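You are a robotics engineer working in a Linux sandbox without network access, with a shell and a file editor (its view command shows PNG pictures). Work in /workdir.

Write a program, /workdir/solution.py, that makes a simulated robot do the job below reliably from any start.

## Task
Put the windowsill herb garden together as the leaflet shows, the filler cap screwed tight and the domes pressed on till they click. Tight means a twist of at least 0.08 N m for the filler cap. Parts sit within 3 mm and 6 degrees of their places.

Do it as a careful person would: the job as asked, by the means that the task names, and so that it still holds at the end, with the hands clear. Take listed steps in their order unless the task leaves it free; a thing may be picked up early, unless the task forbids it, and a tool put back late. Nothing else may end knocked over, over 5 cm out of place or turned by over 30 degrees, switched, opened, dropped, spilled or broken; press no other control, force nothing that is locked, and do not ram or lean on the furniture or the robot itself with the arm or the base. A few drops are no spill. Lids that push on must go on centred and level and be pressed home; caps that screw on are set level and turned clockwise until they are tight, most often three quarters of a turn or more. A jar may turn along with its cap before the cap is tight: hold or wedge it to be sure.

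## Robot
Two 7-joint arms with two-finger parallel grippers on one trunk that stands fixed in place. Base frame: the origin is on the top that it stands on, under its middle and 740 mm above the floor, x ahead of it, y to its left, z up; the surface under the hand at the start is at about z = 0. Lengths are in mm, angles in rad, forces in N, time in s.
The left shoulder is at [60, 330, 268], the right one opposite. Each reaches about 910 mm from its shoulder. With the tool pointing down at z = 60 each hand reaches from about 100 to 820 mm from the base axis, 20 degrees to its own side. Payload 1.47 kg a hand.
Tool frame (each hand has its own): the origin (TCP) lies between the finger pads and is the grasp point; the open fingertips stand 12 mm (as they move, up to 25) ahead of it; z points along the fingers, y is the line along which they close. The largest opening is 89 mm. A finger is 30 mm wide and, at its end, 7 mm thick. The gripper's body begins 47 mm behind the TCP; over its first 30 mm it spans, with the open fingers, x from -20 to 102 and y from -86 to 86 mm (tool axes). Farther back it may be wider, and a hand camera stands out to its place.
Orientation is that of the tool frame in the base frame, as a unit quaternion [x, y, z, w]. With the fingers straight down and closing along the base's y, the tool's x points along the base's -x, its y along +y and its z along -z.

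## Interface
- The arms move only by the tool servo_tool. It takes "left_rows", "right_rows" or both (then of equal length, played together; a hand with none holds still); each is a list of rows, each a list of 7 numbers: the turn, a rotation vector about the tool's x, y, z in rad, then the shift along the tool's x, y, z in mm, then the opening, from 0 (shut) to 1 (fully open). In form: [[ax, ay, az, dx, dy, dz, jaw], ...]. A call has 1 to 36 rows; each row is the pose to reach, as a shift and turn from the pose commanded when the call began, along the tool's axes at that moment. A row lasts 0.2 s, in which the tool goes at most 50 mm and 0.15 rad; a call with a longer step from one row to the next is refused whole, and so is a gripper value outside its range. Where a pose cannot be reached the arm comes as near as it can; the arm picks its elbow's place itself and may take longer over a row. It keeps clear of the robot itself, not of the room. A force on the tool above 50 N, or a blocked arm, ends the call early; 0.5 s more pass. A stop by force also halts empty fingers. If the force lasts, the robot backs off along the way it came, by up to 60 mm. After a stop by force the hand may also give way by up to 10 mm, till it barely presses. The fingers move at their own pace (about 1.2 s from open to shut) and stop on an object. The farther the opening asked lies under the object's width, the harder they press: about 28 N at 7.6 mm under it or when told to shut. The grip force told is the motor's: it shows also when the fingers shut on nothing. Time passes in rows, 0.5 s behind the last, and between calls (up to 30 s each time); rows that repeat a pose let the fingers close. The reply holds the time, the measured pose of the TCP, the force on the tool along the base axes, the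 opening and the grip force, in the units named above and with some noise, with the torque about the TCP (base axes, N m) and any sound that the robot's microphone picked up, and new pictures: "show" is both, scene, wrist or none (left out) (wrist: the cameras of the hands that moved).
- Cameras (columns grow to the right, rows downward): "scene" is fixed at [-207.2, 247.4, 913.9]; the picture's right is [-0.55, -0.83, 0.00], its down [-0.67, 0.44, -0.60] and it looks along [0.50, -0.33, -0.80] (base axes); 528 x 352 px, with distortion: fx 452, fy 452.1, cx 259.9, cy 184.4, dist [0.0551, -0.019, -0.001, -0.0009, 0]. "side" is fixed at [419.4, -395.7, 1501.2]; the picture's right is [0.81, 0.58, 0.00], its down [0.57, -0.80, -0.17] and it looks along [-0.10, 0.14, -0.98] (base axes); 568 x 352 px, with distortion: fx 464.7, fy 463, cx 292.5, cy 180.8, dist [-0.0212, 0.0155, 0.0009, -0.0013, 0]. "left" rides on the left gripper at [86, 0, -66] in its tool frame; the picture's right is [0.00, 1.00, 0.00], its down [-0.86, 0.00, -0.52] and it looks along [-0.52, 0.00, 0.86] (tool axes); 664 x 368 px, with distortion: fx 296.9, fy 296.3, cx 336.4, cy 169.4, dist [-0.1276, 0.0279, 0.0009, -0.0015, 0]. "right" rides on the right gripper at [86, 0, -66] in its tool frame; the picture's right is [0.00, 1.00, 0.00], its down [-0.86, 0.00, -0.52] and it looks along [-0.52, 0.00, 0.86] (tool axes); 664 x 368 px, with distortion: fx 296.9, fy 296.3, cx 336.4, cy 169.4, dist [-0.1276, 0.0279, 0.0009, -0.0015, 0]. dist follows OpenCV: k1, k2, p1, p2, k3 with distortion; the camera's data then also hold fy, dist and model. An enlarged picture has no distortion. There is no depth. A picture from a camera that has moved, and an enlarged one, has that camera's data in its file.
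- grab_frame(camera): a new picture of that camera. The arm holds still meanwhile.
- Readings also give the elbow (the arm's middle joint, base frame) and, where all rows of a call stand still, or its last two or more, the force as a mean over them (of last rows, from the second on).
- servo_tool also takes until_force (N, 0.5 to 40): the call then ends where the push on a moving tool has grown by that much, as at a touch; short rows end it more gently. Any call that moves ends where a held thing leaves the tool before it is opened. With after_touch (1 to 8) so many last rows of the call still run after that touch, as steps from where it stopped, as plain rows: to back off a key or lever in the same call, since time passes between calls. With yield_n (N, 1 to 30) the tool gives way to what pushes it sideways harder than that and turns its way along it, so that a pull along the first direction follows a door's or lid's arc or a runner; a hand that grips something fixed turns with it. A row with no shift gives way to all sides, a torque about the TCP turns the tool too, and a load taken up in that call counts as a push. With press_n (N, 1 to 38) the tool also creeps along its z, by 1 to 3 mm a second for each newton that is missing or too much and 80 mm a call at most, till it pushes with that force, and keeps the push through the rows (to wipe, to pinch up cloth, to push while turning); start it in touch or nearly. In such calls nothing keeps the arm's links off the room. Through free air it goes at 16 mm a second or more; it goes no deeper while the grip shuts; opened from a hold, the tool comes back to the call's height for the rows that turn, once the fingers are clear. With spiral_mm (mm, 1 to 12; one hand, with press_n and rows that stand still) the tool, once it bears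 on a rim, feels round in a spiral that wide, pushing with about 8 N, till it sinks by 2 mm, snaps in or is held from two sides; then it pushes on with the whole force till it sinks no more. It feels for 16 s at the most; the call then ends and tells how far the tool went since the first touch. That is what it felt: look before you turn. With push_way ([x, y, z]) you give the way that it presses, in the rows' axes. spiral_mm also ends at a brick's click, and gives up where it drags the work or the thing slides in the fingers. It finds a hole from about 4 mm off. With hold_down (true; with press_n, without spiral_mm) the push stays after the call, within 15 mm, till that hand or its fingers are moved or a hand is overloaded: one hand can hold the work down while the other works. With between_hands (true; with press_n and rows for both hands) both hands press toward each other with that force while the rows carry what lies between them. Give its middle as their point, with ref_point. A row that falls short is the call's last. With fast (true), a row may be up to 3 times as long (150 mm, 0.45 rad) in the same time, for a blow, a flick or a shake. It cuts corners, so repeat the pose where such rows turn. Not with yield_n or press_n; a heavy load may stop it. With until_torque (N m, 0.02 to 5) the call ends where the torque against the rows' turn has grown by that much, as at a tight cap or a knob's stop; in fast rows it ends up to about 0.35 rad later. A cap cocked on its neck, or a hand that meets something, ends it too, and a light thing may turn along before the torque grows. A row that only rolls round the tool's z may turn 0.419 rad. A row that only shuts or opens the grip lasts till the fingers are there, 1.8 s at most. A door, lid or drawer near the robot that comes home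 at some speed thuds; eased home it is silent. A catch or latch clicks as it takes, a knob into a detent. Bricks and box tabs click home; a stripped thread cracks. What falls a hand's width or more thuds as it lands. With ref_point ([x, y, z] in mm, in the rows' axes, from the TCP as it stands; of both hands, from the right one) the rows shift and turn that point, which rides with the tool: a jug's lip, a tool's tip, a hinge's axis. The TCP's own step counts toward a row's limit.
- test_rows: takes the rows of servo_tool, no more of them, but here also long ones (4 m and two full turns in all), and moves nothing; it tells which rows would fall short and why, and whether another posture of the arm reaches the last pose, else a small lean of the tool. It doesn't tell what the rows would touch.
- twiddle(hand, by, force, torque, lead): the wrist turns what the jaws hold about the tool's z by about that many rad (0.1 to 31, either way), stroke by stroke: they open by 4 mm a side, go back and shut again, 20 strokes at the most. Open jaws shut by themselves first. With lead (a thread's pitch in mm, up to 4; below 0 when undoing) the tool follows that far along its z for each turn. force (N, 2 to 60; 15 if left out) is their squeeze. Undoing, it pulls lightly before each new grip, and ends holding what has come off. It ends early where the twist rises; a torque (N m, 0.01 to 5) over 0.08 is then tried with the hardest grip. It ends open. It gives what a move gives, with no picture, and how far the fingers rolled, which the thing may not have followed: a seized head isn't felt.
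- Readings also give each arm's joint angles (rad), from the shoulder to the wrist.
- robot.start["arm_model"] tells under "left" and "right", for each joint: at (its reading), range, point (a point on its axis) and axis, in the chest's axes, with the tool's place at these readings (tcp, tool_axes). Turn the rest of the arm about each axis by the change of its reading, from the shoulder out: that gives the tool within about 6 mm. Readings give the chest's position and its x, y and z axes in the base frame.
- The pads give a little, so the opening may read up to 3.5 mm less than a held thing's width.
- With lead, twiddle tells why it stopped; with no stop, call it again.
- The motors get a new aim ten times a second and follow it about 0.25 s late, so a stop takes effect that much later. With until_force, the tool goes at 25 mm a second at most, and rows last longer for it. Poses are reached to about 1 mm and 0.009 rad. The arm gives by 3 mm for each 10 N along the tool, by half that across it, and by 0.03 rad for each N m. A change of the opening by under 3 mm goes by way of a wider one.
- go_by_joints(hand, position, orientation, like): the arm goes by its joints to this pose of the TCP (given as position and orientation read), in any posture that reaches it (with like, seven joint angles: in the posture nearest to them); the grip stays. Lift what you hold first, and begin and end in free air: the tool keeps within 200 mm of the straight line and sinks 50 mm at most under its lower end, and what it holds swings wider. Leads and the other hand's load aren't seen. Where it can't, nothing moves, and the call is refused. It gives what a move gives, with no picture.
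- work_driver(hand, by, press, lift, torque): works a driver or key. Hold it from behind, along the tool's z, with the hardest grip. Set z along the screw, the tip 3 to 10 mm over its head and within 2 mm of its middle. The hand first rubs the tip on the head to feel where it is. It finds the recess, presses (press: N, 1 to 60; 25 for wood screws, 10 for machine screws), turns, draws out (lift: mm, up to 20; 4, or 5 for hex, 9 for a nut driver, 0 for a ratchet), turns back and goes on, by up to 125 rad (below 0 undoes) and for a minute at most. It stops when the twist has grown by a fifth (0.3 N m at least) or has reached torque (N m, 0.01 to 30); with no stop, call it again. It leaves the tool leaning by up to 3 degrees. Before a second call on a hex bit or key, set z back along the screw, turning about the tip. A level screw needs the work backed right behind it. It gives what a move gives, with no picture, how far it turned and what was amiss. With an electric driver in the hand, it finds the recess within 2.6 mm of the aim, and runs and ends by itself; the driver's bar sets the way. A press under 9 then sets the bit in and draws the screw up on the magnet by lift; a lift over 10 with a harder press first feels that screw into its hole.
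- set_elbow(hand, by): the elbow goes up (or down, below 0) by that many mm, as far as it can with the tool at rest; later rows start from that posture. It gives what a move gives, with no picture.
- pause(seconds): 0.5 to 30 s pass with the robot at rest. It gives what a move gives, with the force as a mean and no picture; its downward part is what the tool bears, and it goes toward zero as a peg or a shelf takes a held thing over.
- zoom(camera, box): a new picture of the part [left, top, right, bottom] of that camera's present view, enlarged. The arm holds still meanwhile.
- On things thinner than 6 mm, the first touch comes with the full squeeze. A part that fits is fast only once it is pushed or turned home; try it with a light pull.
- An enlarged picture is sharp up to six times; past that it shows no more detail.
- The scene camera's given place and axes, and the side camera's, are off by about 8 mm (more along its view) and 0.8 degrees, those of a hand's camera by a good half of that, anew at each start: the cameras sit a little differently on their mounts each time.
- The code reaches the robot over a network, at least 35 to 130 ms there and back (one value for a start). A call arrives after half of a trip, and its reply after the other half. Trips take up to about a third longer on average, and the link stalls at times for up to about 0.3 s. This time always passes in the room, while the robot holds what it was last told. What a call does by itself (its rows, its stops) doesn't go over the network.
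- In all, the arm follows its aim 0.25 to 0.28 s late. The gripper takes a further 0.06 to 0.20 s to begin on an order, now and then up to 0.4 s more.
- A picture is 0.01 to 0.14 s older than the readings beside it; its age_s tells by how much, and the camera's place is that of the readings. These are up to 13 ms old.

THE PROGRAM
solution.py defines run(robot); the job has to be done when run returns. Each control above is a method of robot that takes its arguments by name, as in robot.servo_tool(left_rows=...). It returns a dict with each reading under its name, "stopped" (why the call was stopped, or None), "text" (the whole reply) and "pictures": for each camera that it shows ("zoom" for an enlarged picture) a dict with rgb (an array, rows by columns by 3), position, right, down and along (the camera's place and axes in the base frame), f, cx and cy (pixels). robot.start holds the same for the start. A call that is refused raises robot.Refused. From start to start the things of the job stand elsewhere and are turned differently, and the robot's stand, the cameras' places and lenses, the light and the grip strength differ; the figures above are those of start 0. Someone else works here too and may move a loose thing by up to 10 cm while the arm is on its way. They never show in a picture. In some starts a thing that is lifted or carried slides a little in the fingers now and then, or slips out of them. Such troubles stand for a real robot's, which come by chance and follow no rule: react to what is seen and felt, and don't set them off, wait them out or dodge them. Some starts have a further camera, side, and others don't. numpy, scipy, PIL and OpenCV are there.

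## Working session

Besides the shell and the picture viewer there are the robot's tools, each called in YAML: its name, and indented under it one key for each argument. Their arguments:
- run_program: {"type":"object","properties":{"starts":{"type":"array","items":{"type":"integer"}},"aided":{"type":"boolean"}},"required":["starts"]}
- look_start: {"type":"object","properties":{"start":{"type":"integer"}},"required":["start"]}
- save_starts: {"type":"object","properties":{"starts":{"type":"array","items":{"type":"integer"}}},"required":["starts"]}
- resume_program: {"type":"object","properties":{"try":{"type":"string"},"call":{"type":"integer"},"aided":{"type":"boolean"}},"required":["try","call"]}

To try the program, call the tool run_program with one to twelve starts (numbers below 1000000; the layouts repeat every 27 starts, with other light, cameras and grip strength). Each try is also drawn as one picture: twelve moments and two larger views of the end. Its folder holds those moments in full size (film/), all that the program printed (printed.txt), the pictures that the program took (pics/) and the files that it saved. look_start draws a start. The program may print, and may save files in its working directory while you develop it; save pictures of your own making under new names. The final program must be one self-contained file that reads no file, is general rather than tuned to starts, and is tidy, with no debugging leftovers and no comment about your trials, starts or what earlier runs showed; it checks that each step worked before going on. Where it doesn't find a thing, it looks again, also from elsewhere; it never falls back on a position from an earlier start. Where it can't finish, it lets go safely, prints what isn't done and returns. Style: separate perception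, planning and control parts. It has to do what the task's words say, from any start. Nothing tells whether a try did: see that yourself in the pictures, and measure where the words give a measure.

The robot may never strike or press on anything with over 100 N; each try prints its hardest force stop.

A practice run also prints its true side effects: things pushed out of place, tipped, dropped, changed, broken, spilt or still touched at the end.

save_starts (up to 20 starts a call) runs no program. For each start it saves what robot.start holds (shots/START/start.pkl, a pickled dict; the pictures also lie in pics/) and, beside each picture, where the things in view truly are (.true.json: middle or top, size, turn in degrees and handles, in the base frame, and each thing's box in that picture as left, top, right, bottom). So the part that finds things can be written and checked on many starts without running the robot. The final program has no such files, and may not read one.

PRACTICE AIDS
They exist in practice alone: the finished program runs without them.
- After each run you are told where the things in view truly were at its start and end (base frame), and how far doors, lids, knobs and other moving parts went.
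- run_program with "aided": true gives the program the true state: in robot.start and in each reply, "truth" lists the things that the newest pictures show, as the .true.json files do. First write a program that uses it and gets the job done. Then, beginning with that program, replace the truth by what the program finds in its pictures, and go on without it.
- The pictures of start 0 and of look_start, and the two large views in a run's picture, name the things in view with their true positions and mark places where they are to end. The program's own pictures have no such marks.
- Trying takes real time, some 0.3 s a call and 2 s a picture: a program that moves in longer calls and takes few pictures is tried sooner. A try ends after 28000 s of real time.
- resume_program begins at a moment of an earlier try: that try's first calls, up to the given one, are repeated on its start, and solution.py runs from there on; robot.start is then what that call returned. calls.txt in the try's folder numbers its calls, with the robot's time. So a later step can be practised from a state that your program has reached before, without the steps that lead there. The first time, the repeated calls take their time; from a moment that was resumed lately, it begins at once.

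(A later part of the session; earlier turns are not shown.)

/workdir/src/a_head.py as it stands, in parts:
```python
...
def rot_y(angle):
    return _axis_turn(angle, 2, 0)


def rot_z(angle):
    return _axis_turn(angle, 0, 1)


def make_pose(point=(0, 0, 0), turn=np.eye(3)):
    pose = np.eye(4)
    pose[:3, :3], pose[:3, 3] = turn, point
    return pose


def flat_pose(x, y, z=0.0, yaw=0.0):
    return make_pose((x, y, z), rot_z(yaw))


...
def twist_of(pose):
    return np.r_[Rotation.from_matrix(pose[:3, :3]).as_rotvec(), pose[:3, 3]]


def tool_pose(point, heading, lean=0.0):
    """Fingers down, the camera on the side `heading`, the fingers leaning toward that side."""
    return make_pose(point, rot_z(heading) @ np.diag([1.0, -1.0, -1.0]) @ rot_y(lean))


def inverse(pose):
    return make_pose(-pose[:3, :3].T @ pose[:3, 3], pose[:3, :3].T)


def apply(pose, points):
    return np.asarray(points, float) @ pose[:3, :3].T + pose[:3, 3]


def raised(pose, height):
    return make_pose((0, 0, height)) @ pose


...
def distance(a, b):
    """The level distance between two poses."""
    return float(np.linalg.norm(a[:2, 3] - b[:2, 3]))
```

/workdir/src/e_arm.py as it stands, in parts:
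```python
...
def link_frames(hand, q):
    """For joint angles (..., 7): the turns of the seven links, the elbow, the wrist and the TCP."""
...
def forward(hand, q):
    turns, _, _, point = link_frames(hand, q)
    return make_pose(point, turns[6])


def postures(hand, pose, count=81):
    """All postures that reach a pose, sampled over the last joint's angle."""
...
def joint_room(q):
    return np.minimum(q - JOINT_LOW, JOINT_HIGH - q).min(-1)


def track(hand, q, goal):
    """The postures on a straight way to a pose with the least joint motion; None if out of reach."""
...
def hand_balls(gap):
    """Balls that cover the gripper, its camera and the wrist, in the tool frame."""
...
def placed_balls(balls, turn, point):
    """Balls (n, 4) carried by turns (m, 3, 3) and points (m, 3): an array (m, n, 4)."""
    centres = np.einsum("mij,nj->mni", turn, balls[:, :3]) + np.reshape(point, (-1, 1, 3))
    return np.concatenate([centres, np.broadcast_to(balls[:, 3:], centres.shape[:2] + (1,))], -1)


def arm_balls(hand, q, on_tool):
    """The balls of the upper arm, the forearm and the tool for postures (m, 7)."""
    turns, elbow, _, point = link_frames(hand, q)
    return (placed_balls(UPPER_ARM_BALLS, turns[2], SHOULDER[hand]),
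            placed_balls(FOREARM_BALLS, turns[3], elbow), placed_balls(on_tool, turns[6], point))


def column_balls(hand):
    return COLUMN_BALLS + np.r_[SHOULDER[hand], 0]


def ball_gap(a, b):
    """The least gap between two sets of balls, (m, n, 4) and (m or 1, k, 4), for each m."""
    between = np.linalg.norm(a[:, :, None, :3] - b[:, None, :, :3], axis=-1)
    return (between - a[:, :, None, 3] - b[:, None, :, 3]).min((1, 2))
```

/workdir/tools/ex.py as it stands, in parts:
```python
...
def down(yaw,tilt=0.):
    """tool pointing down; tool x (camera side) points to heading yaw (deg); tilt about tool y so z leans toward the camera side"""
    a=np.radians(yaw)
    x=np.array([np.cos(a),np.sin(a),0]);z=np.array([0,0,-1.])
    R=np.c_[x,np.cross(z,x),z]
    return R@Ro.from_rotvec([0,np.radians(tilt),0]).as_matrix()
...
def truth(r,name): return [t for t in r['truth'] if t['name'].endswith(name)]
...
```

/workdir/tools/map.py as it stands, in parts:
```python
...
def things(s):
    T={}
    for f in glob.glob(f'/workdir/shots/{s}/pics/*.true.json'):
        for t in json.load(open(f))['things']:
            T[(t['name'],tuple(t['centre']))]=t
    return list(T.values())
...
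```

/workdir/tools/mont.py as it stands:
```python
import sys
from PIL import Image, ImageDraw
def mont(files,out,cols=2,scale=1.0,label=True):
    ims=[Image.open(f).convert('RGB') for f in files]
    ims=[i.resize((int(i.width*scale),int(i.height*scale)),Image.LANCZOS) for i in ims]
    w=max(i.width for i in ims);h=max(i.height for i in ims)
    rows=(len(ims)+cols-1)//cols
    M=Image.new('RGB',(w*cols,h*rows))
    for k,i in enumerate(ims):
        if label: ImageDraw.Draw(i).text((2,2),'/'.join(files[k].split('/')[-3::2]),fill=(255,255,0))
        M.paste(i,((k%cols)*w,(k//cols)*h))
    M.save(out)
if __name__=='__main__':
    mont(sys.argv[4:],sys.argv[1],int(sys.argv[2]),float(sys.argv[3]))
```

```bash
cd /workdir; cat > src/b_kit.py <<'E'


# ======================================================================================
# The kit
# ======================================================================================

@dataclass(frozen=True)
class Solid:
    """An upright block or drum in its thing's frame, whose origin is at the thing's foot."""
    x: float
    y: float
    half_x: float
    half_y: float
    low: float
    high: float
    round: bool


def block(length, width, low, high, x=0.0, y=0.0):
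    return Solid(x, y, length / 2, width / 2, low, high, False)


def drum(radius, low, high, x=0.0):
    return Solid(x, 0.0, radius, radius, low, high, True)


@dataclass(frozen=True)
class Grip:
    """Where a part is held. Without headings, the hand may come from any side."""
    point: tuple
    width: float
    opening: float
    headings: tuple = ()


@dataclass(frozen=True, eq=False)
class Kind:
    name: str
    solids: tuple
    grip: Grip = None
    turns: int = 1      # in how many turns about its upright axis it looks alike; 0 for any

    @property
    def height(self):
        return max(solid.high for solid in self.solids)


@dataclass(eq=False)
class Thing:
    kind: Kind
    pose: np.ndarray
    seat: np.ndarray = None     # once it is put in: its pose in the tank's frame


POT_HOLES = (16.0, -46.0, -108.0)
GAUGE_HOLE, NECK, SOCKET = 62.0, 115.0, 64.0
HOLDER_HOLE = 35.0
QUARTERS = (0.0, np.pi / 2, np.pi, -np.pi / 2)

TANK = Kind("tank", (block(300, 100, 0, 60), block(29, 29, 0, 60, y=SOCKET)))
HOLDER = Kind("holder", (block(130, 60, 0, 33),), turns=2)
DECK = Kind("deck", (block(291, 91, 0, 8), drum(15, 8, 20, x=NECK)),
            Grip((-15, 0, 25.5), 19.6, 55, QUARTERS[1::2]))
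CAP = Kind("filler cap", (drum(19.4, 0, 16),), Grip((0, 0, 27.5), 38.6, 58), turns=0)
GAUGE = Kind("water gauge", (drum(5.5, 0, 46), drum(9, 46, 81)), Grip((0, 0, 84), 17.8, 38), turns=0)
BASKET = Kind("basket", (drum(17, 0, 34), drum(25.4, 34, 43), drum(21, 43, 49)),
              Grip((0, 0, 57.5), 50.8, 68), turns=0)
PLUG = Kind("plug", (drum(17, 0, 53), drum(8, 53, 66)), Grip((0, 0, 69), 33.6, 52), turns=0)
DOME = Kind("dome", (drum(25, 0, 37),), Grip((0, 0, 30), 50.0, 68), turns=0)
POST = Kind("lamp post", (block(14, 14, 0, 170),), Grip((0, 0, 165), 14.1, 36, QUARTERS), turns=4)
BAR = Kind("lamp bar", (block(260, 36, 0, 14), block(22, 34, 2, 12, y=35), block(24, 24, 0, 26, y=SOCKET)),
           Grip((0, SOCKET, 29), 24.2, 46, QUARTERS[1::2]))

KIT = {TANK: 1, HOLDER: 1, DECK: 1, CAP: 1, GAUGE: 1, BASKET: 3, PLUG: 3, DOME: 3, POST: 1, BAR: 1}

# The leaflet's steps in their order: a part and its pose in the tank's frame.
STEPS = ([(DECK, flat_pose(0, 0, 52)), (CAP, flat_pose(NECK, 0, 60)), (GAUGE, flat_pose(GAUGE_HOLE, 0, 14))]
         + [(kind, flat_pose(x, 0, z)) for kind, z in ((BASKET, 26), (PLUG, 29), (DOME, 70)) for x in POT_HOLES]
         + [(POST, flat_pose(0, SOCKET, 25)), (BAR, flat_pose(0, 0, 173))])
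E
cat > src/f_planner.py <<'E'


# ======================================================================================
# Planning: the room, the ways through it and the choice of hand and grip
# ======================================================================================

CELL = 6.0
MAP_CORNER = np.array([-180.0, -1080.0])
MAP_SHAPE = (160, 360)
MAP_LEVELS = np.array([25.0, 50, 80, 110, 150, 190, 230, 280])
TRAVEL_GAP = 22.0
HOVER = 110.0
SHUT_HAND, OPEN_HAND = 0.0, 89.0


def cell_centres():
    return MAP_CORNER + CELL * np.stack(np.indices(MAP_SHAPE), -1)


def solid_distance(solid, points):
    """From points (..., 3) in the thing's frame to the solid; below 0 inside it."""
    dx, dy = points[..., 0] - solid.x, points[..., 1] - solid.y
    if solid.round:
        beside = np.hypot(dx, dy) - solid.half_x
    else:
        dx, dy = np.abs(dx) - solid.half_x, np.abs(dy) - solid.half_y
        beside = np.hypot(np.maximum(dx, 0), np.maximum(dy, 0)) + np.minimum(np.maximum(dx, dy), 0)
    above = np.maximum(points[..., 2] - solid.high, solid.low - points[..., 2])
    return np.hypot(np.maximum(beside, 0), np.maximum(above, 0)) + np.minimum(np.maximum(beside, above), 0)


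def thing_distance(thing, points):
    local = apply(inverse(thing.pose), points)
    return np.min([solid_distance(solid, local) for solid in thing.kind.solids], 0)


def carried_balls(kind, in_tool):
    """Balls that stand for a part which has this pose in the tool's frame."""
    balls = []
    for solid in kind.solids:
        radius = solid.half_x if solid.round else min(solid.half_x, solid.half_y, 9.0)
        radius = min(radius, max((solid.high - solid.low) / 2, 0.6 * radius))
        spans = ((solid.x, solid.half_x), (solid.y, solid.half_y),
                 ((solid.low + solid.high) / 2, (solid.high - solid.low) / 2))
        axes = [middle + np.linspace(-1, 1, int(half / 14) + 2) * (half - radius) if half > radius + 2
                else [middle] for middle, half in spans]
        centres = apply(in_tool, np.stack(np.meshgrid(*axes), -1).reshape(-1, 3))
        balls.append(np.c_[centres, np.full(len(centres), radius)])
    return np.vstack(balls)


class Room:
    """What the arms have to keep clear of: the kit, all else on the table, the wall and themselves."""

    def __init__(self):
        self.things = []
        self.wall = 600.0
        self.joints = {}
        self.set_heights(np.full(MAP_SHAPE, 200.0))

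    def set_heights(self, heights):
        """Takes a map of how high anything that isn't part of the kit may stand."""
        self.heights = heights
        floors = np.r_[0, MAP_LEVELS[:-1]]
        self._beside = np.stack([ndimage.distance_transform_edt(heights <= floor) * CELL
                                 if (heights > floor).any() else np.full(MAP_SHAPE, 1e3) for floor in floors], -1)

    def of_kind(self, kind):
        return [thing for thing in self.things if thing.kind is kind]

    def gap_to_strangers(self, balls):
        cell = np.rint((balls[..., :2] - MAP_CORNER) / CELL).astype(int)
        beside = self._beside[np.clip(cell[..., 0], 0, MAP_SHAPE[0] - 1), np.clip(cell[..., 1], 0, MAP_SHAPE[1] - 1)]
        gap = np.hypot(beside, np.maximum(balls[..., 2:3] - MAP_LEVELS, 0)).min(-1)
        return (np.minimum(gap, self.wall - balls[..., 0]) - balls[..., 3]).min(-1)

    def gap_to_things(self, balls, but=()):
        gap = np.full(len(balls), 1e3)
        low = (balls[..., 2] - balls[..., 3]).min()
        for thing in self.things:
            if thing not in but and thing.pose[2, 3] + thing.kind.height > low - 50:
                gap = np.minimum(gap, (thing_distance(thing, balls[..., :3]) - balls[..., 3]).min(-1))
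        return gap

    def robot_balls(self, hand):
        """The parts of the robot that stand still while this hand moves, without its own column."""
        other = HANDS[1 - HANDS.index(hand)]
        arm = arm_balls(other, self.joints[other][None], hand_balls(OPEN_HAND))
        return np.vstack([CAMERA_POLE_BALLS, column_balls(other)] + [balls[0] for balls in arm])[None]

    def tool_gap(self, hand, tool, but=()):
        """The gap around tool balls (m, n, 4), whatever the arm's posture."""
        robot = np.concatenate([self.robot_balls(hand), column_balls(hand)[None]], 1)
        return np.minimum.reduce([self.gap_to_things(tool, but), self.gap_to_strangers(tool), ball_gap(tool, robot)])

    def link_gap(self, hand, q, on_tool):
        """The gap around the upper arm and the forearm for postures (m, 7)."""
        upper, fore, tool = arm_balls(hand, q, on_tool)
        links = np.concatenate([upper[:, 2:], fore], 1)
        outer = tool[:, on_tool[:, 2] > -150]
        return np.minimum.reduce([
            self.gap_to_things(links), self.gap_to_strangers(links), ball_gap(links, self.robot_balls(hand)),
            (links[..., 2] - links[..., 3]).min(-1), ball_gap(fore[:, 1:], column_balls(hand)[None]) + 15,
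            ball_gap(tool, upper) + 25, ball_gap(outer, fore[:, :4]) + 25])

    def gap(self, hand, q, on_tool, but=()):
        tool = arm_balls(hand, q, on_tool)[2]
        return np.minimum.reduce([self.tool_gap(hand, tool, but), self.link_gap(hand, q, on_tool),
                                  (tool[..., 2] - tool[..., 3]).min(-1)])


def joint_line(a, b, step=0.035):
    return np.linspace(a, b, int(np.abs(b - a).max() / step) + 2)


def route(room, hand, goal, on_tool, but=(), seed=0):
    """Postures that lead to the goal by straight joint moves, the goal last; None if none are found."""
    start = room.joints[hand]
    needed = min(TRAVEL_GAP, room.gap(hand, np.array([start, goal]), on_tool, but).min() - 2)

    def free_part(a, b):
        line = joint_line(a, b)
        blocked = np.flatnonzero(room.gap(hand, line, on_tool, but) < needed)
        return line if len(blocked) == 0 else line[:blocked[0]]

    def is_free(a, b):
        return len(free_part(a, b)) == len(joint_line(a, b))

    def lifted(q, height):
        way = track(hand, q, raised(forward(hand, q), height))
        return q if way is None else way[-1]

    if is_free(start, goal):
        return [goal]
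    for height in (60, 130, 200):
        middle = [lifted((start + goal) / 2, height)]
        for way in (middle, [lifted(start, height), lifted(goal, height)]):
            if all(is_free(a, b) for a, b in zip([start] + way, way + [goal])):
                return way + [goal]
    way = _grow_trees(start, goal, free_part, np.random.default_rng(seed))
    if way is None:
        return None
    short = [0]
    while short[-1] < len(way) - 1:
        short.append(next(i for i in range(len(way) - 1, short[-1], -1)
                          if i == short[-1] + 1 or is_free(way[short[-1]], way[i])))
    return [way[i] for i in short[1:]]


def _grow_trees(start, goal, free_part, random):
    """Grows trees of free joint moves from both ends until they meet."""
    trees = [[[start]], [[goal]]]

    def extend(tree, aim):
        branch = min(tree, key=lambda way: np.linalg.norm(way[-1] - aim))
        line = free_part(branch[-1], aim)
        reached = len(line) > 0 and np.allclose(line[-1], aim)
        if reached or len(line) > 6:
            tree.append(branch + [aim if reached else line[-4]])
        return reached

    for attempt in range(400):
        aim = start + (goal - start) * random.random() + random.normal(0, 0.3 + attempt / 300, 7)
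        one, other = trees[attempt % 2], trees[1 - attempt % 2]
        extend(one, np.clip(aim, JOINT_LOW + 0.1, JOINT_HIGH - 0.1))
        if extend(other, one[-1][-1]):
            return trees[0][-1] + trees[1][-1][-2::-1]
    return None


@dataclass(eq=False)
class Stance:
    """A way for a hand to come straight down to a pose."""
    hand: str
    pose: np.ndarray
    joints: np.ndarray
    cost: float
    tag: object = None
    hover: np.ndarray = None    # the posture in which the way down begins


def stances(room, hand, poses, on_tool, but=(), least_gap=1.0):
    """The better postures for each of these tool poses that leave room; tagged with the pose's index."""
    tools = placed_balls(on_tool, np.array(poses)[:, :3, :3], np.array(poses)[:, :3, 3])
    found = []
    for index, (pose, gap) in enumerate(zip(poses, room.tool_gap(hand, tools, but))):
        q = postures(hand, pose) if gap >= least_gap else np.empty((0, 7))
        q = q[joint_room(q) > 0.08]
        if len(q) == 0:
            continue
        link_gap = room.link_gap(hand, q, on_tool)
        elbow = link_frames(hand, q)[1]
        cost = (12 / (gap + 2) + 20 / np.maximum(link_gap, 1) + 0.15 / joint_room(q) - elbow[:, 2] / 300
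                + 0.3 * np.abs(q[:, 2]) + 0.05 / np.maximum(np.abs(np.sin(q[:, 5])), 0.02)
                + 0.2 / np.maximum(q[:, 3] - 0.4, 0.02))
        cost[link_gap < 8] = np.inf
        for _ in range(4):
            best = int(np.argmin(cost))
            if np.isfinite(cost[best]):
                found.append(Stance(hand, pose, q[best], float(cost[best]), index))
                cost[np.abs(q - q[best]).max(1) < 1.2] = np.inf
    return sorted(found, key=lambda stance: stance.cost)


def can_come_down(room, stance, on_tool, but=(), height=HOVER):
    """Finds the stance's hover posture; False if the way between the two isn't clear."""
    way = track(stance.hand, stance.joints, raised(stance.pose, height))
    if way is None or joint_room(way).min() < 0.04:
        return False
    tool = arm_balls(stance.hand, way, on_tool)[2]
    if room.tool_gap(stance.hand, tool, but).min() < 0.5 or room.link_gap(stance.hand, way, on_tool).min() < 6:
        return False
    stance.hover = way[-1]
    return True


def rest_posture(hand):
    """Folded up on its own outer side, out of the other arm's way."""
    side = 1 if hand == "left" else -1
    q = postures(hand, tool_pose(SHOULDER[hand] + [60, side * 290, 110], side * 1.35))
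    return q[np.argmin(np.abs(q[:, [2, 4, 6]]).sum(1))]
E
cat > build.py <<'E'
import glob,sys
parts=sorted(glob.glob('/workdir/src/[a-z]_*.py'))
s=''.join(open(p).read() for p in parts)
open('/workdir/tools/sol.py','w').write(s)
if len(sys.argv)>1 and sys.argv[1]!='final': s+='\n\n'+open(sys.argv[1]).read()
if len(sys.argv)>1: open('/workdir/solution.py','w').write(s)
print(len(s.split('\n')),'lines')
E
cat > tools/truth.py <<'E'
import numpy as np
def kinds(S): return {'tank':S.TANK,'holder':S.HOLDER,'deck':S.DECK,'cap':S.CAP,'gauge':S.GAUGE,'basket':S.BASKET,'plug':S.PLUG,'dome':S.DOME,'post':S.POST,'bar':S.BAR}
def thing_of(S,t):
    n=t['name'].split()[-1];k=kinds(S).get(n)
    if k is None: return None
    a=np.radians(t['yaw']);c=np.array(t['centre'][:2],float);ly=np.array([-np.sin(a),np.cos(a)])
    if n=='tank': c-=14*ly
    if n=='bar': c-=29.3*ly
    if n=='holder': a+=np.pi/2
    return S.Thing(k,S.flat_pose(*c,t['foot_top_z'][0],a))
def true_room(S,s):
    from map import things
    T=things(s);room=S.Room();room.things=[x for x in(thing_of(S,t) for t in T) if x]
    if not room.of_kind(S.HOLDER):
        g,p=room.of_kind(S.GAUGE)[0].pose,room.of_kind(S.POST)[0].pose;d=p[:2,3]-g[:2,3]
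        room.things.append(S.Thing(S.HOLDER,S.flat_pose(*(g[:2,3]+d/2),0,np.arctan2(d[1],d[0]))))
    d=room.of_kind(S.DECK)[0].pose[:2,3]
    lf=[t['centre'] for t in T if 'leaflet' in t['name']];lf=lf[0] if lf else [d[0]+170,d[1]]
    C=S.cell_centres();H=np.zeros(S.MAP_SHAPE)
    m=(abs(C[...,1]-lf[1])<213)&(abs(C[...,0]-lf[0])<99);H[m]=np.minimum(270,(C[...,0][m]-lf[0]+99)*2.7+5)
    ymax=max(t.pose[1,3] for t in room.things);H[(C[...,1]>ymax+85)&(C[...,0]>150)]=150;H[(C[...,1]>ymax+150)&(C[...,0]>lf[0]-100)]=270
    room.set_heights(H);room.wall=max(480,max(t.pose[0,3] for t in room.things))+90
    room.joints={h:S.rest_posture(h) for h in S.HANDS}
    return room
E
python3 build.py; cat > tmp/feas.py <<'E'
import sys,time;sys.path.insert(0,'tools')
import sol as S,numpy as np
from truth import *
def poses(kind,pose):
    hs=kind.grip.headings or np.arange(24)*np.pi/12
    return [pose@S.tool_pose(kind.grip.point,h) for h in hs]
def best(room,h,kind,pose,but,op):
    b=S.hand_balls(op);st=S.stances(room,h,poses(kind,pose),b,but)
    ok=[]
    for s in st[:30]:
        if S.can_come_down(room,s,b,but):
            ok.append(s)
            if not kind.grip.headings: break
    return ok
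for s in map(int,sys.argv[1:]) if len(sys.argv)>1 else range(20):
    t0=time.time();room=true_room(S,s);tank=room.of_kind(S.TANK)[0];out=[]
    for kind,seat in S.STEPS:
        c=[t for t in room.of_kind(kind) if t.seat is None]
        if not c: out.append('?');continue
        t=c[0];txt=''
        under=[x for x in room.things if x is tank or x.kind is S.DECK or (x.seat is not None and S.distance(x.seat,seat)<1) or (kind is S.BAR and x.kind is S.POST)]
        res={}
        for h in S.HANDS:
            a=best(room,h,kind,t.pose,[t],kind.grip.opening);b=best(room,h,kind,tank.pose@seat,[t]+under,kind.grip.width+10)
            res[h]=(a,b)
        def both(h):
            a,b=res[h]
            if kind in(S.DECK,S.BAR): return [x.cost+y.cost for x in a for y in b if x.tag==y.tag]
            return [x.cost+y.cost for x in a for y in b]
        d=[(min(both(h)),h) for h in S.HANDS if both(h)]
        if d: txt='%s%.0f'%(min(d)[1][0].upper(),min(d)[0])
        else: txt='[%s>%s]'%(''.join(h[0] for h in S.HANDS if res[h][0]),''.join(h[0] for h in S.HANDS if res[h][1]))
        out.append(kind.name.split()[-1][:2]+':'+txt);t.seat=seat;t.pose=tank.pose@seat
    print(s,' '.join(out),'%.0fs'%(time.time()-t0),flush=True)
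E
timeout 560 python3 tmp/feas.py
```

```text
535 lines
0 de:R-1 ca:R-2 ga:R-1 ba:L-2 ba:R-1 ba:R-1 pl:R-2 pl:L-2 pl:R-1 do:L-2 do:R-1 do:R-1 po:R-2 ba:R-2 7s
1 de:L-1 ca:R-1 ga:L-1 ba:R-2 ba:L-1 ba:L-1 pl:L-2 pl:L-1 pl:L-1 do:L-2 do:L-2 do:L-2 po:R-2 ba:R-2 6s
2 de:R-1 ca:R0 ga:R-1 ba:R-1 ba:R-1 ba:L-2 pl:L-1 pl:L-2 pl:L-2 do:R-1 do:L-2 do:L-2 po:R-2 ba:R-2 6s
3 de:L-1 ca:R0 ga:R-0 ba:R-1 ba:L-1 ba:[>lr] pl:L-1 pl:L-2 pl:L-2 do:L-2 do:L-1 do:L-1 po:R-2 ba:R-2 6s
4 de:R-1 ca:R-1 ga:R-1 ba:R-1 ba:L-1 ba:L-2 pl:R2 pl:L-1 pl:L-2 do:R-1 do:L-1 do:L-2 po:R-2 ba:R-2 6s
5 de:R-1 ca:R1 ga:R-1 ba:L-2 ba:L-2 ba:L-1 pl:L-2 pl:R-2 pl:L-2 do:L-2 do:L-1 do:R-2 po:R-2 ba:R-2 5s
6 de:R-1 ca:R-0 ga:R-1 ba:L-2 ba:L-1 ba:L-1 pl:L-2 pl:L-2 pl:R-2 do:L-1 do:L-2 do:L-2 po:R-2 ba:R-1 5s
7 de:L-1 ca:[>lr] ga:R-1 ba:L-2 ba:L-1 ba:L-1 pl:L-2 pl:L-2 pl:L-2 do:[>lr] do:L-2 do:L-2 po:R-2 ba:R-2 5s
8 de:R-0 ca:R-0 ga:R-1 ba:R-1 ba:R-1 ba:L-2 pl:R-1 pl:L-1 pl:L-2 do:R-1 do:L-2 do:L-2 po:R-2 ba:R-2 5s
9 de:R-1 ca:L-1 ga:L-1 ba:R-1 ba:R-1 ba:R-1 pl:L-1 pl:R-1 pl:R-1 do:L-1 do:R-1 do:[l>r] po:R-2 ba:R-1 4s
10 de:R-2 ca:R-2 ga:R-2 ba:R-2 ba:R-1 ba:R-1 pl:R-2 pl:R-1 pl:R-1 do:R-1 do:R0 do:R-2 po:R-2 ba:R-1 3s
11 de:L-1 ca:R1 ga:R-1 ba:L-2 ba:L-2 ba:L-0 pl:L-1 pl:R-1 pl:L-2 do:L-1 do:L-2 do:L-2 po:R-2 ba:R-2 5s
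12 de:R-1 ca:L-1 ga:L-1 ba:L-1 ba:L-0 ba:L-0 pl:L-1 pl:L-1 pl:R-1 do:L-1 do:L-1 do:L-1 po:L-2 ba:R-2 6s
13 de:L-1 ca:R-1 ga:R-1 ba:L-2 ba:L-2 ba:R-2 pl:R-1 pl:R-2 pl:L-2 do:L-2 do:L-1 do:[>lr] po:R-2 ba:R-2 7s
14 de:R-2 ca:R-2 ga:R-1 ba:L1 ba:L-1 ba:L-2 pl:L-1 pl:L-2 pl:L-1 do:L-1 do:L-1 do:L-2 po:R-2 ba:R-2 6s
15 de:L-1 ca:R1 ga:R-1 ba:L-2 ba:L-2 ba:R-2 pl:L-1 pl:L-2 pl:L-2 do:L-2 do:L-1 do:L-2 po:R-2 ba:R-2 6s
16 de:R-1 ca:L-1 ga:L-1 ba:L-2 ba:L0 ba:L-2 pl:L-1 pl:L-2 pl:R-2 do:R-2 do:R-2 do:L-1 po:R-2 ba:R-2 6s
17 de:R-1 ca:R-1 ga:R-1 ba:R-1 ba:R-1 ba:R-1 pl:R-1 pl:R-1 pl:R-2 do:R-0 do:R-1 do:R-2 po:R-2 ba:R-1 5s
18 de:R-1 ca:R-1 ga:R-0 ba:R-1 ba:R-1 ba:L-2 pl:R-1 pl:[>lr] pl:L-2 do:R-1 do:L-2 do:L-2 po:R-0 ba:R-1 6s
19 de:L-1 ca:L-2 ga:L-1 ba:L-1 ba:L-2 ba:L-1 pl:L-2 pl:L-2 pl:L-2 do:L-2 do:R-1 do:R-2 po:R-2 ba:R0 6s
```

```bash
cd /workdir; cat > src/g_control.py <<'E'


# ======================================================================================
# Control: one hand
# ======================================================================================

MOST_ROWS = 36


class Hand:
    """Moves one arm and keeps its latest readings."""

    def __init__(self, robot, name, room):
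        self.robot, self.name, self.room = robot, name, room
        self.opening = OPEN_HAND
        self.load = None    # the part in the fingers; its pose in the tool's frame is in_tool
        self.in_tool = None
        self.read(robot.start)

    def read(self, reply):
        name = self.name
        self.pose = make_pose(reply[name + "_position"], Rotation.from_quat(reply[name + "_orientation"]).as_matrix())
        self.force = np.array(reply[name + "_force"])
        self.torque = np.array(reply[name + "_torque"])
        self.gap = reply[name + "_finger_gap"]
        self.text = reply.get("text", "")
        self.stopped = reply.get("stopped")
        self.room.joints[name] = np.array(reply[name + "_joint angles"])
        return reply

    def balls(self):
        if self.load is None:
            return hand_balls(self.opening)
        return np.vstack([hand_balls(self.load.kind.grip.width), carried_balls(self.load.kind, self.in_tool)])

    def play(self, twists, **options):
        rows = [[*map(float, twist), self.opening / OPEN_HAND] for twist in twists]
        self.read(self.robot.servo_tool(**{self.name + "_rows": rows}, show="none", **options))

    def move(self, goal, step=40.0, **options):
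        """Goes straight to a pose. The rows count from the measured pose, so a repeat corrects the rest."""
        twist = twist_of(inverse(self.pose) @ goal)
        count = int(max(np.linalg.norm(twist[3:]) / step, np.linalg.norm(twist[:3]) / 0.14)) + 1
        count = min(count, MOST_ROWS - 1)
        self.play([twist * min(row / count, 1) for row in range(1, count + 2)], **options)

    def error(self, goal):
        """How far the hand is from a pose, in mm at 100 mm from the TCP."""
        twist = twist_of(inverse(self.pose) @ goal)
        return max(np.linalg.norm(twist[3:]), 100 * np.linalg.norm(twist[:3]))

    def settle(self, goal, within=0.4, **options):
        for _ in range(4):
            if self.error(goal) > within:
                self.move(goal, **options)
                if self.stopped:
                    break

    def set_opening(self, opening):
        if abs(opening - self.opening) > 0.5:
            self.opening = opening
            self.play([np.zeros(6)])

    def travel(self, goal):
        """Goes to a posture by a free way; False if there is none or the robot doesn't take it."""
        for seed in range(3):
            way = route(self.room, self.name, goal, self.balls(), [self.load], seed)
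            if way is None:
                return False
            try:
                for posture in short_legs(self.name, self.room.joints[self.name], way):
                    pose = forward(self.name, posture)
                    self.read(self.robot.go_by_joints(
                        hand=self.name, position=pose[:3, 3].tolist(), like=posture.tolist(),
                        orientation=Rotation.from_matrix(pose[:3, :3]).as_quat().tolist()))
                    if self.stopped:
                        return False
                return True
            except self.robot.Refused:
                continue
        return False

    def look(self):
        return Picture(self.name, self.robot.grab_frame(camera=self.name)["pictures"][self.name], self.gap)
E
python3 - <<'E'
s=open('/workdir/src/f_planner.py').read()
s=s.replace('''def _grow_trees(''','''def short_legs(hand, start, way):
    """Splits a way into legs on which the tool stays near its straight line, as the robot demands."""
    legs = []
    for a, b in zip([start] + way, way):
        points = link_frames(hand, np.linspace(a, b, 15))[3]
        stray = np.linalg.norm(points - np.linspace(points[0], points[-1], 15), axis=1).max()
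        if stray > 120 or points[:, 2].min() < min(points[0, 2], points[-1, 2]) - 30:
            legs += short_legs(hand, a, [(a + b) / 2, b])
        else:
            legs.append(b)
    return legs


def _grow_trees(''',1)
s+='''

def view_pose(camera_at, heading):
    """The tool pose that puts the camera at this place, looking straight down."""
    turn = tool_pose((0, 0, 0), heading, CAMERA_TILT)[:3, :3]
    return make_pose(np.asarray(camera_at) - turn @ CAMERA_IN_TOOL[:3, 3], turn)


def survey_poses(hand):
    """Views from above that fan out over this arm's side of the table."""
    side = 1 if hand == "left" else -1
    fan = ((-85, 230), (-40, 400), (0, 330), (45, 400), (90, 300))
    return [view_pose(np.r_[SHOULDER[hand][:2], 0] + rot_z(side * np.radians(angle)) @ [reach, 0, 470],
                      side * np.radians(angle)) for angle, reach in fan]
'''
open('/workdir/src/f_planner.py','w').write(s)
E
cat > src/c_camera.py <<'E'


# ======================================================================================
# Perception: pictures
# ======================================================================================

CAMERA_TILT = 0.5435
CAMERA_IN_TOOL = make_pose((86.5, 0, -67.1), rot_y(-CAMERA_TILT) @ rot_z(np.pi / 2))


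class Picture:
    def __init__(self, hand, data, gap):
        self.hand, self.gap = hand, gap
E
cat > tools/rec.py <<'E'
import pickle,time,os,glob,numpy as np,cv2
class Rec:
    """wraps the robot, logs all replies"""
    def __init__(s,robot):
        s._r=robot;s.Refused=robot.Refused;s.start=robot.start;s.label='';s.f=open('log.pkl','wb');s.last=robot.start;s.n=0
        s.txt=open('trace.txt','w');s._log('start',{},robot.start)
    def note(s,*a): print(*a,file=s.txt,flush=True)
    def _log(s,name,kw,r):
        d={k:v for k,v in r.items() if k not in('pictures','arm_model')}
        d['pictures']={c:{**p,'rgb':cv2.imencode('.png',p['rgb'])[1]} for c,p in (r.get('pictures') or {}).items() if c in('left','right','zoom')}
        pickle.dump(dict(n=s.n,call=name,kw=kw,label=s.label,reply=d),s.f);s.f.flush()
        h=kw.get('hand') or kw.get('camera') or ('left' if 'left_rows' in kw else 'right')
        ex=[l[:150] for l in r.get('text','').split('\n') if l and not l.startswith(('left_','right_','chest','time','stops so')) and 'joints allow' not in l]
        o={k:v for k,v in kw.items() if k not in('hand','camera','left_rows','right_rows','show','position','orientation','like')}
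        rows=kw.get(h+'_rows')
        if name=='grab_frame': s.note(s.n,'pic',h,s.label)
        elif h+'_position' in r: s.note(s.n,name[:5],h[0],r.get('time'),r[h+'_position'],'F',r[h+'_force'],'T',r[h+'_torque'],'gap',r[h+'_finger_gap'],('rows%d %s'%(len(rows),np.round(rows[-1],2).tolist())) if rows else 'dq%.2f'%abs(np.array(kw['like'])-r[h+'_joint angles']).max() if 'like' in kw else '',o or '',ex or '')
    def __getattr__(s,name):
        fn=getattr(s._r,name)
        def call(**kw):
            try: r=fn(**kw)
            except s.Refused as e:
                s.note('REFUSED',name,str(e)[:200],np.round(kw.get('position',0)),np.round(kw.get('like',0),2));raise
            s.n+=1;s.last=r;s._log(name,kw,r);return r
        return call
def load(d):
    L=[];f=open(d+'/log.pkl','rb')
    while True:
        try: e=pickle.load(f)
        except EOFError: return L
        L.append(e)
def pic(e,h=None):
    P=e['reply']['pictures'];h=h or next(iter(P));p=dict(P[h]);p['rgb']=cv2.imdecode(p['rgb'],1);return h,p
E
cat > tmp/dev_survey.py <<'E'
import sys,time;sys.path.insert(0,'/workdir/tools')
from rec import Rec
def run(robot):
    t0=time.time();robot=Rec(robot);room=Room();hands={h:Hand(robot,h,room) for h in HANDS}
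    for h in hands.values():
        p=h.pose.copy();p[0,3]=min(p[0,3],430);p[2,3]=max(p[2,3],340);h.move(p)
    for h in hands.values():
        if h.name=='left': print('rest',hands['right'].travel(rest_posture('right')))
        for pose in survey_poses(h.name):
            st=stances(room,h.name,[pose],h.balls())
            st.sort(key=lambda s:s.cost+.5*np.abs(s.joints-room.joints[h.name]).max())
            if not st or not h.travel(st[0].joints): print('fail',h.name,pose[:3,3]);continue
            robot.label='survey';h.look()
        h.travel(rest_posture(h.name))
    print('sim',robot.last['time'],'wall',time.strftime('%X',time.gmtime(t0)),time.strftime('%X',time.gmtime()))
E
python3 build.py tmp/dev_survey.py; python3 - <<'E'
import sys;sys.path.insert(0,'tools')
import sol as S,numpy as np
np.set_printoptions(precision=2,suppress=True)
print(S.CAMERA_IN_TOOL)
room=S.Room();room.joints={h:S.rest_posture(h) for h in S.HANDS};print(room.joints)
for h in S.HANDS:
    for p in S.survey_poses(h):
        st=S.stances(room,h,[p],S.hand_balls(89));print(h,p[:3,3],[(round(s.cost,1),s.joints) for s in st[:1]])
E
```

```text
676 lines
[[  0.    -0.86  -0.52  86.5 ]
 [  1.     0.     0.     0.  ]
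 [  0.    -0.52   0.86 -67.1 ]
 [  0.     0.     0.     1.  ]]
{'left': array([-1.33, -0.59, -0.03,  2.14, -0.01,  1.59, -0.  ]), 'right': array([-1.33, -0.59, -0.03,  2.14, -0.01,  1.59,  0.  ])}
left [ 76.62 140.06 367.84] [(-0.5, array([ 0.75, -0.95,  0.12,  2.36, -2.71, -1.29,  2.48]))]
left [336.28  98.17 367.84] [(-1.0, array([ 0.7 , -0.83, -0.  ,  2.52, -0.  ,  0.91, -0.  ]))]
left [350.66 330.   367.84] [(-0.7, array([ 0.91, -0.69, -0.38,  2.2 ,  2.57, -1.16, -2.47]))]
left [315.03 585.03 367.84] [(-1.0, array([-0.79, -0.83, -0.  ,  2.52, -0.  ,  0.91, -0.  ]))]
left [ 60.   590.66 367.84] [(-0.7, array([-2.41, -0.77,  0.29,  2.26, -2.61, -1.19,  2.48]))]
right [  76.62 -140.06  367.84] [(-0.5, array([ 0.75, -0.95,  0.12,  2.36, -2.71, -1.29,  2.47]))]
right [336.28 -98.17 367.84] [(-1.0, array([ 0.7 , -0.83,  0.  ,  2.52,  0.  ,  0.91,  0.  ]))]
right [ 350.66 -330.    367.84] [(-0.7, array([-0.91, -0.69,  0.38,  2.2 , -2.57, -1.16,  2.47]))]
right [ 315.03 -585.03  367.84] [(-1.0, array([-0.79, -0.83,  0.  ,  2.52,  0.  ,  0.91,  0.  ]))]
right [  60.   -590.66  367.84] [(-0.7, array([-0.73, -0.77, -0.29,  2.26,  2.61, -1.19, -2.48]))]
```

```bash
cd /workdir; sed -i 's/+ 0.3 \* np.abs(q\[:, 2\]) +/+ 0.3 * np.abs(q[:, [2, 4]]).sum(1) +/' src/f_planner.py; python3 build.py tmp/dev_survey.py; python3 - <<'E'
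import sys;sys.path.insert(0,'tools')
import sol as S,numpy as np
np.set_printoptions(precision=2,suppress=True)
room=S.Room();room.joints={h:S.rest_posture(h) for h in S.HANDS}
for h in ['right']:
    for p in S.survey_poses(h):
        st=S.stances(room,h,[p],S.hand_balls(89));print(h,p[:3,3],[(round(s.cost,1),s.joints,room.link_gap(h,s.joints[None],S.hand_balls(89))) for s in st[:2]])
E
```

```text
676 lines
right [  76.62 -140.06  367.84] [(0.3, array([ 0.75, -0.95,  0.12,  2.36, -2.71, -1.29,  2.47]), array([49.55])), (0.3, array([ 2.21, -0.95, -0.12,  2.36,  2.71, -1.29, -2.48]), array([49.55]))]
right [336.28 -98.17 367.84] [(-1.0, array([ 0.7 , -0.83,  0.  ,  2.52,  0.  ,  0.91,  0.  ]), array([90.7])), (0.0, array([ 1.88, -0.55, -0.67,  2.03,  2.48, -1.12, -2.48]), array([59.63]))]
right [ 350.66 -330.    367.84] [(-0.6, array([ 0.  , -1.11,  0.  ,  2.63,  0.  ,  1.08,  0.  ]), array([53.48])), (0.1, array([-0.91, -0.69,  0.38,  2.2 , -2.57, -1.16,  2.47]), array([57.41]))]
right [ 315.03 -585.03  367.84] [(-1.0, array([-0.79, -0.83,  0.  ,  2.52,  0.  ,  0.91,  0.  ]), array([89.66])), (0.0, array([ 0.4 , -0.55, -0.67,  2.03,  2.48, -1.12, -2.48]), array([59.63]))]
right [  60.   -590.66  367.84] [(-0.3, array([-1.57, -1.24,  0.  ,  2.66,  0.  ,  1.17,  0.  ]), array([35.36])), (0.1, array([-0.73, -0.77, -0.29,  2.26,  2.61, -1.19, -2.48]), array([55.6]))]
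```

```bash
cd /workdir; sed -i 's/fan = (.*/fan = ((-68, 315), (-35, 430), (0, 350), (45, 420), (92, 315))/' src/f_planner.py; python3 build.py tmp/dev_survey.py
```

```text
676 lines
```

run_program:
  starts: [1,2,3,7]
  aided: true

```text
start 1: the program ran to its end; ended at 33 s after 29 calls; force stops 0; side effects: none; picture: runs/008_start1/film.png
truly, at the start (base frame, mm): garden tank middle [311.0, 152.0, 30.0], turned 93.0 degrees; garden deck middle [450.0, 104.0, 10.0], turned -89.0 degrees; plant basket middle [172.0, 96.0, 25.0], turned 56.0 degrees; seedling plug middle [453.0, 311.0, 33.0], turned -12.0 degrees; plant basket middle [303.0, 366.0, 25.0], turned -85.0 degrees; seedling plug middle [103.0, 458.0, 33.0], turned 35.0 degrees; plant basket middle [392.0, 611.0, 25.0], turned -11.0 degrees; seedling plug middle [283.0, 481.0, 33.0], turned -147.0 degrees; water gauge middle [224.0, -109.0, 46.0], turned -112.0 degrees; lamp post middle [289.0, -136.0, 90.0], turned -112.0 degrees; lamp bar middle [288.0, -295.0, 13.0], turned 155.0 degrees; filler cap middle [118.0, 24.0, 8.0], turned 83.0 degrees; dome middle [380.0, 363.0, 18.0], turned 179.0 degrees; dome middle [483.0, 471.0, 18.0], turned 25.0 degrees; dome middle [235.0, 557.0, 18.0], turned -107.0 degrees; garden leaflet middle [616.0, 114.0, 133.0], turned -89.0 degrees
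truly, at the end (base frame, mm): garden tank middle [311.0, 152.0, 30.0], turned 93.0 degrees; garden deck middle [450.0, 104.0, 10.0], turned -89.0 degrees; plant basket middle [172.0, 96.0, 25.0], turned 56.0 degrees; seedling plug middle [453.0, 311.0, 33.0], turned -12.0 degrees; plant basket middle [303.0, 366.0, 25.0], turned -85.0 degrees; seedling plug middle [103.0, 458.0, 33.0], turned 35.0 degrees; plant basket middle [392.0, 611.0, 25.0], turned -11.0 degrees; seedling plug middle [283.0, 481.0, 33.0], turned -147.0 degrees; water gauge middle [224.0, -109.0, 46.0], turned -112.0 degrees; lamp post middle [289.0, -136.0, 90.0], turned -112.0 degrees; lamp bar middle [288.0, -295.0, 13.0], turned 155.0 degrees; filler cap middle [118.0, 24.0, 8.0], turned 83.0 degrees; dome middle [380.0, 363.0, 18.0], turned 179.0 degrees; dome middle [483.0, 471.0, 18.0], turned 25.0 degrees; dome middle [235.0, 557.0, 18.0], turned -107.0 degrees; door panel middle [268.0, 730.0, 72.0], turned -90.0 degrees
rest True
sim 32.9 wall 18:15:04 18:15:37

start 2: the program ran to its end; ended at 31 s after 26 calls; force stops 0; side effects: none; picture: runs/008_start2/film.png
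truly, at the start (base frame, mm): garden tank middle [250.0, -256.0, 30.0], turned -113.0 degrees; garden deck middle [439.0, -275.0, 10.0], turned -87.0 degrees; plant basket middle [265.0, 62.0, 25.0], turned 49.0 degrees; seedling plug middle [339.0, -14.0, 33.0], turned 165.0 degrees; plant basket middle [238.0, 169.0, 25.0], turned 119.0 degrees; seedling plug middle [455.0, 30.0, 33.0], turned -131.0 degrees; plant basket middle [108.0, 17.0, 25.0], turned -113.0 degrees; seedling plug middle [435.0, 205.0, 33.0], turned -13.0 degrees; water gauge middle [308.0, -480.0, 46.0], turned -101.0 degrees; lamp post middle [376.0, -493.0, 90.0], turned -101.0 degrees; lamp bar middle [252.0, -715.0, 13.0], turned -147.0 degrees; filler cap middle [78.0, -484.0, 8.0], turned 124.0 degrees; dome middle [524.0, -42.0, 18.0], turned 11.0 degrees; dome middle [529.0, 71.0, 18.0], turned -126.0 degrees; dome middle [247.0, -31.0, 18.0], turned 122.0 degrees; garden leaflet middle [616.0, -342.0, 133.0], turned -88.0 degrees
truly, at the end (base frame, mm): garden tank middle [250.0, -256.0, 30.0], turned -113.0 degrees; garden deck middle [439.0, -275.0, 10.0], turned -87.0 degrees; plant basket middle [265.0, 62.0, 25.0], turned 49.0 degrees; seedling plug middle [339.0, -14.0, 33.0], turned 165.0 degrees; plant basket middle [238.0, 169.0, 25.0], turned 119.0 degrees; seedling plug middle [455.0, 30.0, 33.0], turned -131.0 degrees; plant basket middle [108.0, 17.0, 25.0], turned -113.0 degrees; seedling plug middle [435.0, 205.0, 33.0], turned -13.0 degrees; water gauge middle [308.0, -480.0, 46.0], turned -101.0 degrees; lamp post middle [376.0, -493.0, 90.0], turned -101.0 degrees; lamp bar middle [252.0, -715.0, 13.0], turned -147.0 degrees; filler cap middle [78.0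, -484.0, 8.0], turned 124.0 degrees; dome middle [524.0, -42.0, 18.0], turned 11.0 degrees; dome middle [529.0, 71.0, 18.0], turned -126.0 degrees; dome middle [247.0, -31.0, 18.0], turned 122.0 degrees; knob stile middle [206.0, 630.0, 20.0], turned -91.0 degrees
rest True
sim 30.7 wall 18:15:02 18:15:33

start 3: the program ran to its end; ended at 31 s after 26 calls; force stops 0; side effects: none; picture: runs/008_start3/film.png
truly, at the start (base frame, mm): garden tank middle [216.0, -207.0, 30.0], turned -90.0 degrees; garden deck middle [354.0, -159.0, 10.0], turned -91.0 degrees; plant basket middle [139.0, 68.0, 25.0], turned 98.0 degrees; seedling plug middle [196.0, 4.0, 33.0], turned 4.0 degrees; plant basket middle [164.0, 187.0, 25.0], turned -125.0 degrees; seedling plug middle [243.0, 90.0, 33.0], turned -141.0 degrees; plant basket middle [58.0, 230.0, 25.0], turned 48.0 degrees; seedling plug middle [257.0, 2.0, 33.0], turned -54.0 degrees; water gauge middle [289.0, -426.0, 46.0], turned -79.0 degrees; lamp post middle [357.0, -412.0, 90.0], turned -79.0 degrees; lamp bar middle [225.0, -568.0, 13.0], turned 172.0 degrees; filler cap middle [93.0, -180.0, 8.0], turned 50.0 degrees; dome middle [362.0, 84.0, 18.0], turned 178.0 degrees; dome middle [76.0, -93.0, 18.0], turned 65.0 degrees; dome middle [327.0, 250.0, 18.0], turned 9.0 degrees; garden leaflet middle [516.0, -157.0, 133.0], turned -91.0 degrees
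truly, at the end (base frame, mm): garden tank middle [216.0, -207.0, 30.0], turned -90.0 degrees; garden deck middle [354.0, -159.0, 10.0], turned -91.0 degrees; plant basket middle [139.0, 68.0, 25.0], turned 98.0 degrees; seedling plug middle [196.0, 4.0, 33.0], turned 4.0 degrees; plant basket middle [164.0, 187.0, 25.0], turned -125.0 degrees; seedling plug middle [243.0, 90.0, 33.0], turned -141.0 degrees; plant basket middle [58.0, 230.0, 25.0], turned 48.0 degrees; seedling plug middle [257.0, 2.0, 33.0], turned -54.0 degrees; water gauge middle [289.0, -426.0, 46.0], turned -79.0 degrees; lamp post middle [357.0, -412.0, 90.0], turned -79.0 degrees; lamp bar middle [225.0, -568.0, 13.0], turned 172.0 degrees; filler cap middle [93.0, -180.0, 8.0], turned 50.0 degrees; dome middle [362.0, 84.0, 18.0], turned 178.0 degrees; dome middle [76.0, -93.0, 18.0], turned 65.0 degrees; dome middle [327.0, 250.0, 18.0], turned 9.0 degrees; door panel middle [168.0, 430.0, 72.0], turned -90.0 degrees
rest True
sim 31.1 wall 18:15:04 18:15:35

start 7: the program ran to its end; ended at 32 s after 26 calls; force stops 0; side effects: none; picture: runs/008_start7/film.png
truly, at the start (base frame, mm): garden tank middle [305.0, -173.0, 30.0], turned -87.0 degrees; garden deck middle [454.0, -159.0, 10.0], turned -87.0 degrees; plant basket middle [140.0, -130.0, 25.0], turned -24.0 degrees; seedling plug middle [297.0, 88.0, 33.0], turned 34.0 degrees; plant basket middle [103.0, -40.0, 25.0], turned 166.0 degrees; seedling plug middle [192.0, -3.0, 33.0], turned 96.0 degrees; plant basket middle [112.0, 148.0, 25.0], turned -114.0 degrees; seedling plug middle [517.0, 95.0, 33.0], turned -90.0 degrees; water gauge middle [363.0, -381.0, 46.0], turned -108.0 degrees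; lamp post middle [430.0, -403.0, 90.0], turned -108.0 degrees; lamp bar middle [418.0, -611.0, 13.0], turned 135.0 degrees; filler cap middle [156.0, -372.0, 8.0], turned -127.0 degrees; dome middle [161.0, -275.0, 18.0], turned -13.0 degrees; dome middle [384.0, 78.0, 18.0], turned -130.0 degrees; dome middle [401.0, 208.0, 18.0], turned 157.0 degrees; garden leaflet middle [624.0, -180.0, 133.0], turned -90.0 degrees
truly, at the end (base frame, mm): garden tank middle [305.0, -173.0, 30.0], turned -87.0 degrees; garden deck middle [454.0, -159.0, 10.0], turned -87.0 degrees; plant basket middle [140.0, -130.0, 25.0], turned -24.0 degrees; seedling plug middle [297.0, 88.0, 33.0], turned 34.0 degrees; plant basket middle [103.0, -40.0, 25.0], turned 166.0 degrees; seedling plug middle [192.0, -3.0, 33.0], turned 96.0 degrees; plant basket middle [112.0, 148.0, 25.0], turned -114.0 degrees; seedling plug middle [517.0, 95.0, 33.0], turned -90.0 degrees; water gauge middle [363.0, -381.0, 46.0], turned -108.0 degrees; lamp post middle [430.0, -403.0, 90.0], turned -108.0 degrees; lamp bar middle [418.0, -611.0, 13.0], turned 135.0 degrees; filler cap middle [156.0, -372.0, 8.0], turned -127.0 degrees; dome middle [161.0, -275.0, 18.0], turned -13.0 degrees; dome middle [401.0, 208.0, 18.0], turned 157.0 degrees; knob stile middle [206.0, 730.0, 20.0], turned -91.0 degrees; door panel middle [268.0, 430.0, 72.0], turned -90.0 degrees
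rest True
sim 32.0 wall 18:15:04 18:15:36
```

```bash
cd /workdir; ls runs; cat runs/*_start2/trace.txt | cut -c1-200
```

```text
002_start0
003_start0
004_start0
005_start0
006_start0
007_start0
008_start1
008_start2
008_start3
008_start7
0 start r 0.0 [549.7, -330.0, 262.3] F [-1.0, -0.6, -0.4] T [-0.01, -0.04, 0.02] gap 88.7   
1 servo l 1.4 [429.6, -72.4, 341.4] F [0.1, 0.1, 0.0] T [0.01, 0.01, 0.01] gap 89.0 rows4 [0.0, 0.0, 0.0, 27.2, 0.0, -77.5, 1.0]  
2 servo r 3.0 [429.1, -332.0, 341.5] F [-0.4, -0.2, -0.2] T [-0.02, -0.01, -0.01] gap 88.7 rows5 [0.0, 0.0, 0.0, 119.54, -0.24, -77.94, 1.0]  
3 go_by r 6.7 [119.6, -620.2, 377.4] F [-0.3, -1.0, -0.4] T [0.01, -0.01, -0.02] gap 88.7 dq0.04  
4 go_by l 10.1 [163.0, 74.7, 367.2] F [-0.8, -0.3, -0.4] T [0.01, 0.02, 0.03] gap 89.0 dq0.02  
5 pic left survey
6 go_by l 11.6 [380.0, 105.9, 367.6] F [0.6, 0.4, -0.2] T [0.01, -0.03, -0.01] gap 89.0 dq0.01  
7 pic left survey
8 go_by l 13.1 [370.2, 330.3, 367.9] F [0.1, -0.6, -0.5] T [0.02, 0.0, 0.01] gap 89.0 dq0.00  
9 pic left survey
10 go_by l 15.0 [329.3, 599.2, 367.9] F [-0.4, -0.1, 0.0] T [-0.04, 0.02, -0.02] gap 89.0 dq0.01  
11 pic left survey
12 go_by l 16.7 [50.2, 605.4, 367.6] F [-0.3, -0.7, 0.1] T [0.0, 0.01, 0.03] gap 89.0 dq0.02  
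13 pic left survey
14 go_by l 18.2 [119.7, 620.0, 378.5] F [-0.2, 0.2, -0.2] T [0.01, -0.01, 0.0] gap 89.0 dq0.04  
15 go_by r 20.4 [342.1, -353.9, 373.9] F [1.2, -0.7, -0.1] T [-0.04, 0.0, 0.02] gap 88.7 dq0.00  
16 go_by r 22.5 [162.9, -74.0, 367.7] F [-0.3, 0.4, 0.2] T [0.01, 0.0, -0.03] gap 88.7 dq0.02  
17 pic right survey
18 go_by r 24.1 [380.3, -106.3, 367.3] F [0.1, -0.4, -0.2] T [0.02, 0.0, 0.02] gap 88.7 dq0.01  
19 pic right survey
20 go_by r 25.6 [370.4, -330.5, 367.9] F [-0.7, 0.5, 0.2] T [0.0, 0.03, 0.0] gap 88.7 dq0.01  
21 pic right survey
22 go_by r 27.5 [328.9, -599.4, 368.2] F [0.3, -0.4, -0.3] T [0.05, -0.01, 0.02] gap 88.7 dq0.01  
23 pic right survey
24 go_by r 29.2 [50.2, -605.3, 367.3] F [-0.2, 0.6, -0.5] T [0.05, 0.01, 0.02] gap 88.7 dq0.02  
25 pic right survey
26 go_by r 30.7 [120.5, -620.2, 378.0] F [0.7, 0.2, 0.3] T [0.02, 0.0, 0.03] gap 88.7 dq0.04  
```

```bash
cd /workdir
python3 tools/mont.py tmp/a.png 3 1 $(ls runs/008_start2/pics/0[0-9][0-9]_{left,right}.png | grep -v 000_) runs/008_start7/pics/017_right.png runs/008_start7/pics/021_right.png
```

```text
Traceback (most recent call last):
  File "/workdir/tools/mont.py", line 14, in <module>
    mont(sys.argv[4:],sys.argv[1],int(sys.argv[2]),float(sys.argv[3]))
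    ~~~~^^^^^^^^^^^^^^^^^^^^^^^^^^^^^^^^^^^^^^^^^^^^^^^^^^^^^^^^^^^^^^
  File "/workdir/tools/mont.py", line 4, in mont
    ims=[Image.open(f).convert('RGB') for f in files]
         ~~~~~~~~~~^^^
FileNotFoundError: [Errno 2] No such file or directory: 'runs/008_start7/pics/017_right.png'
```

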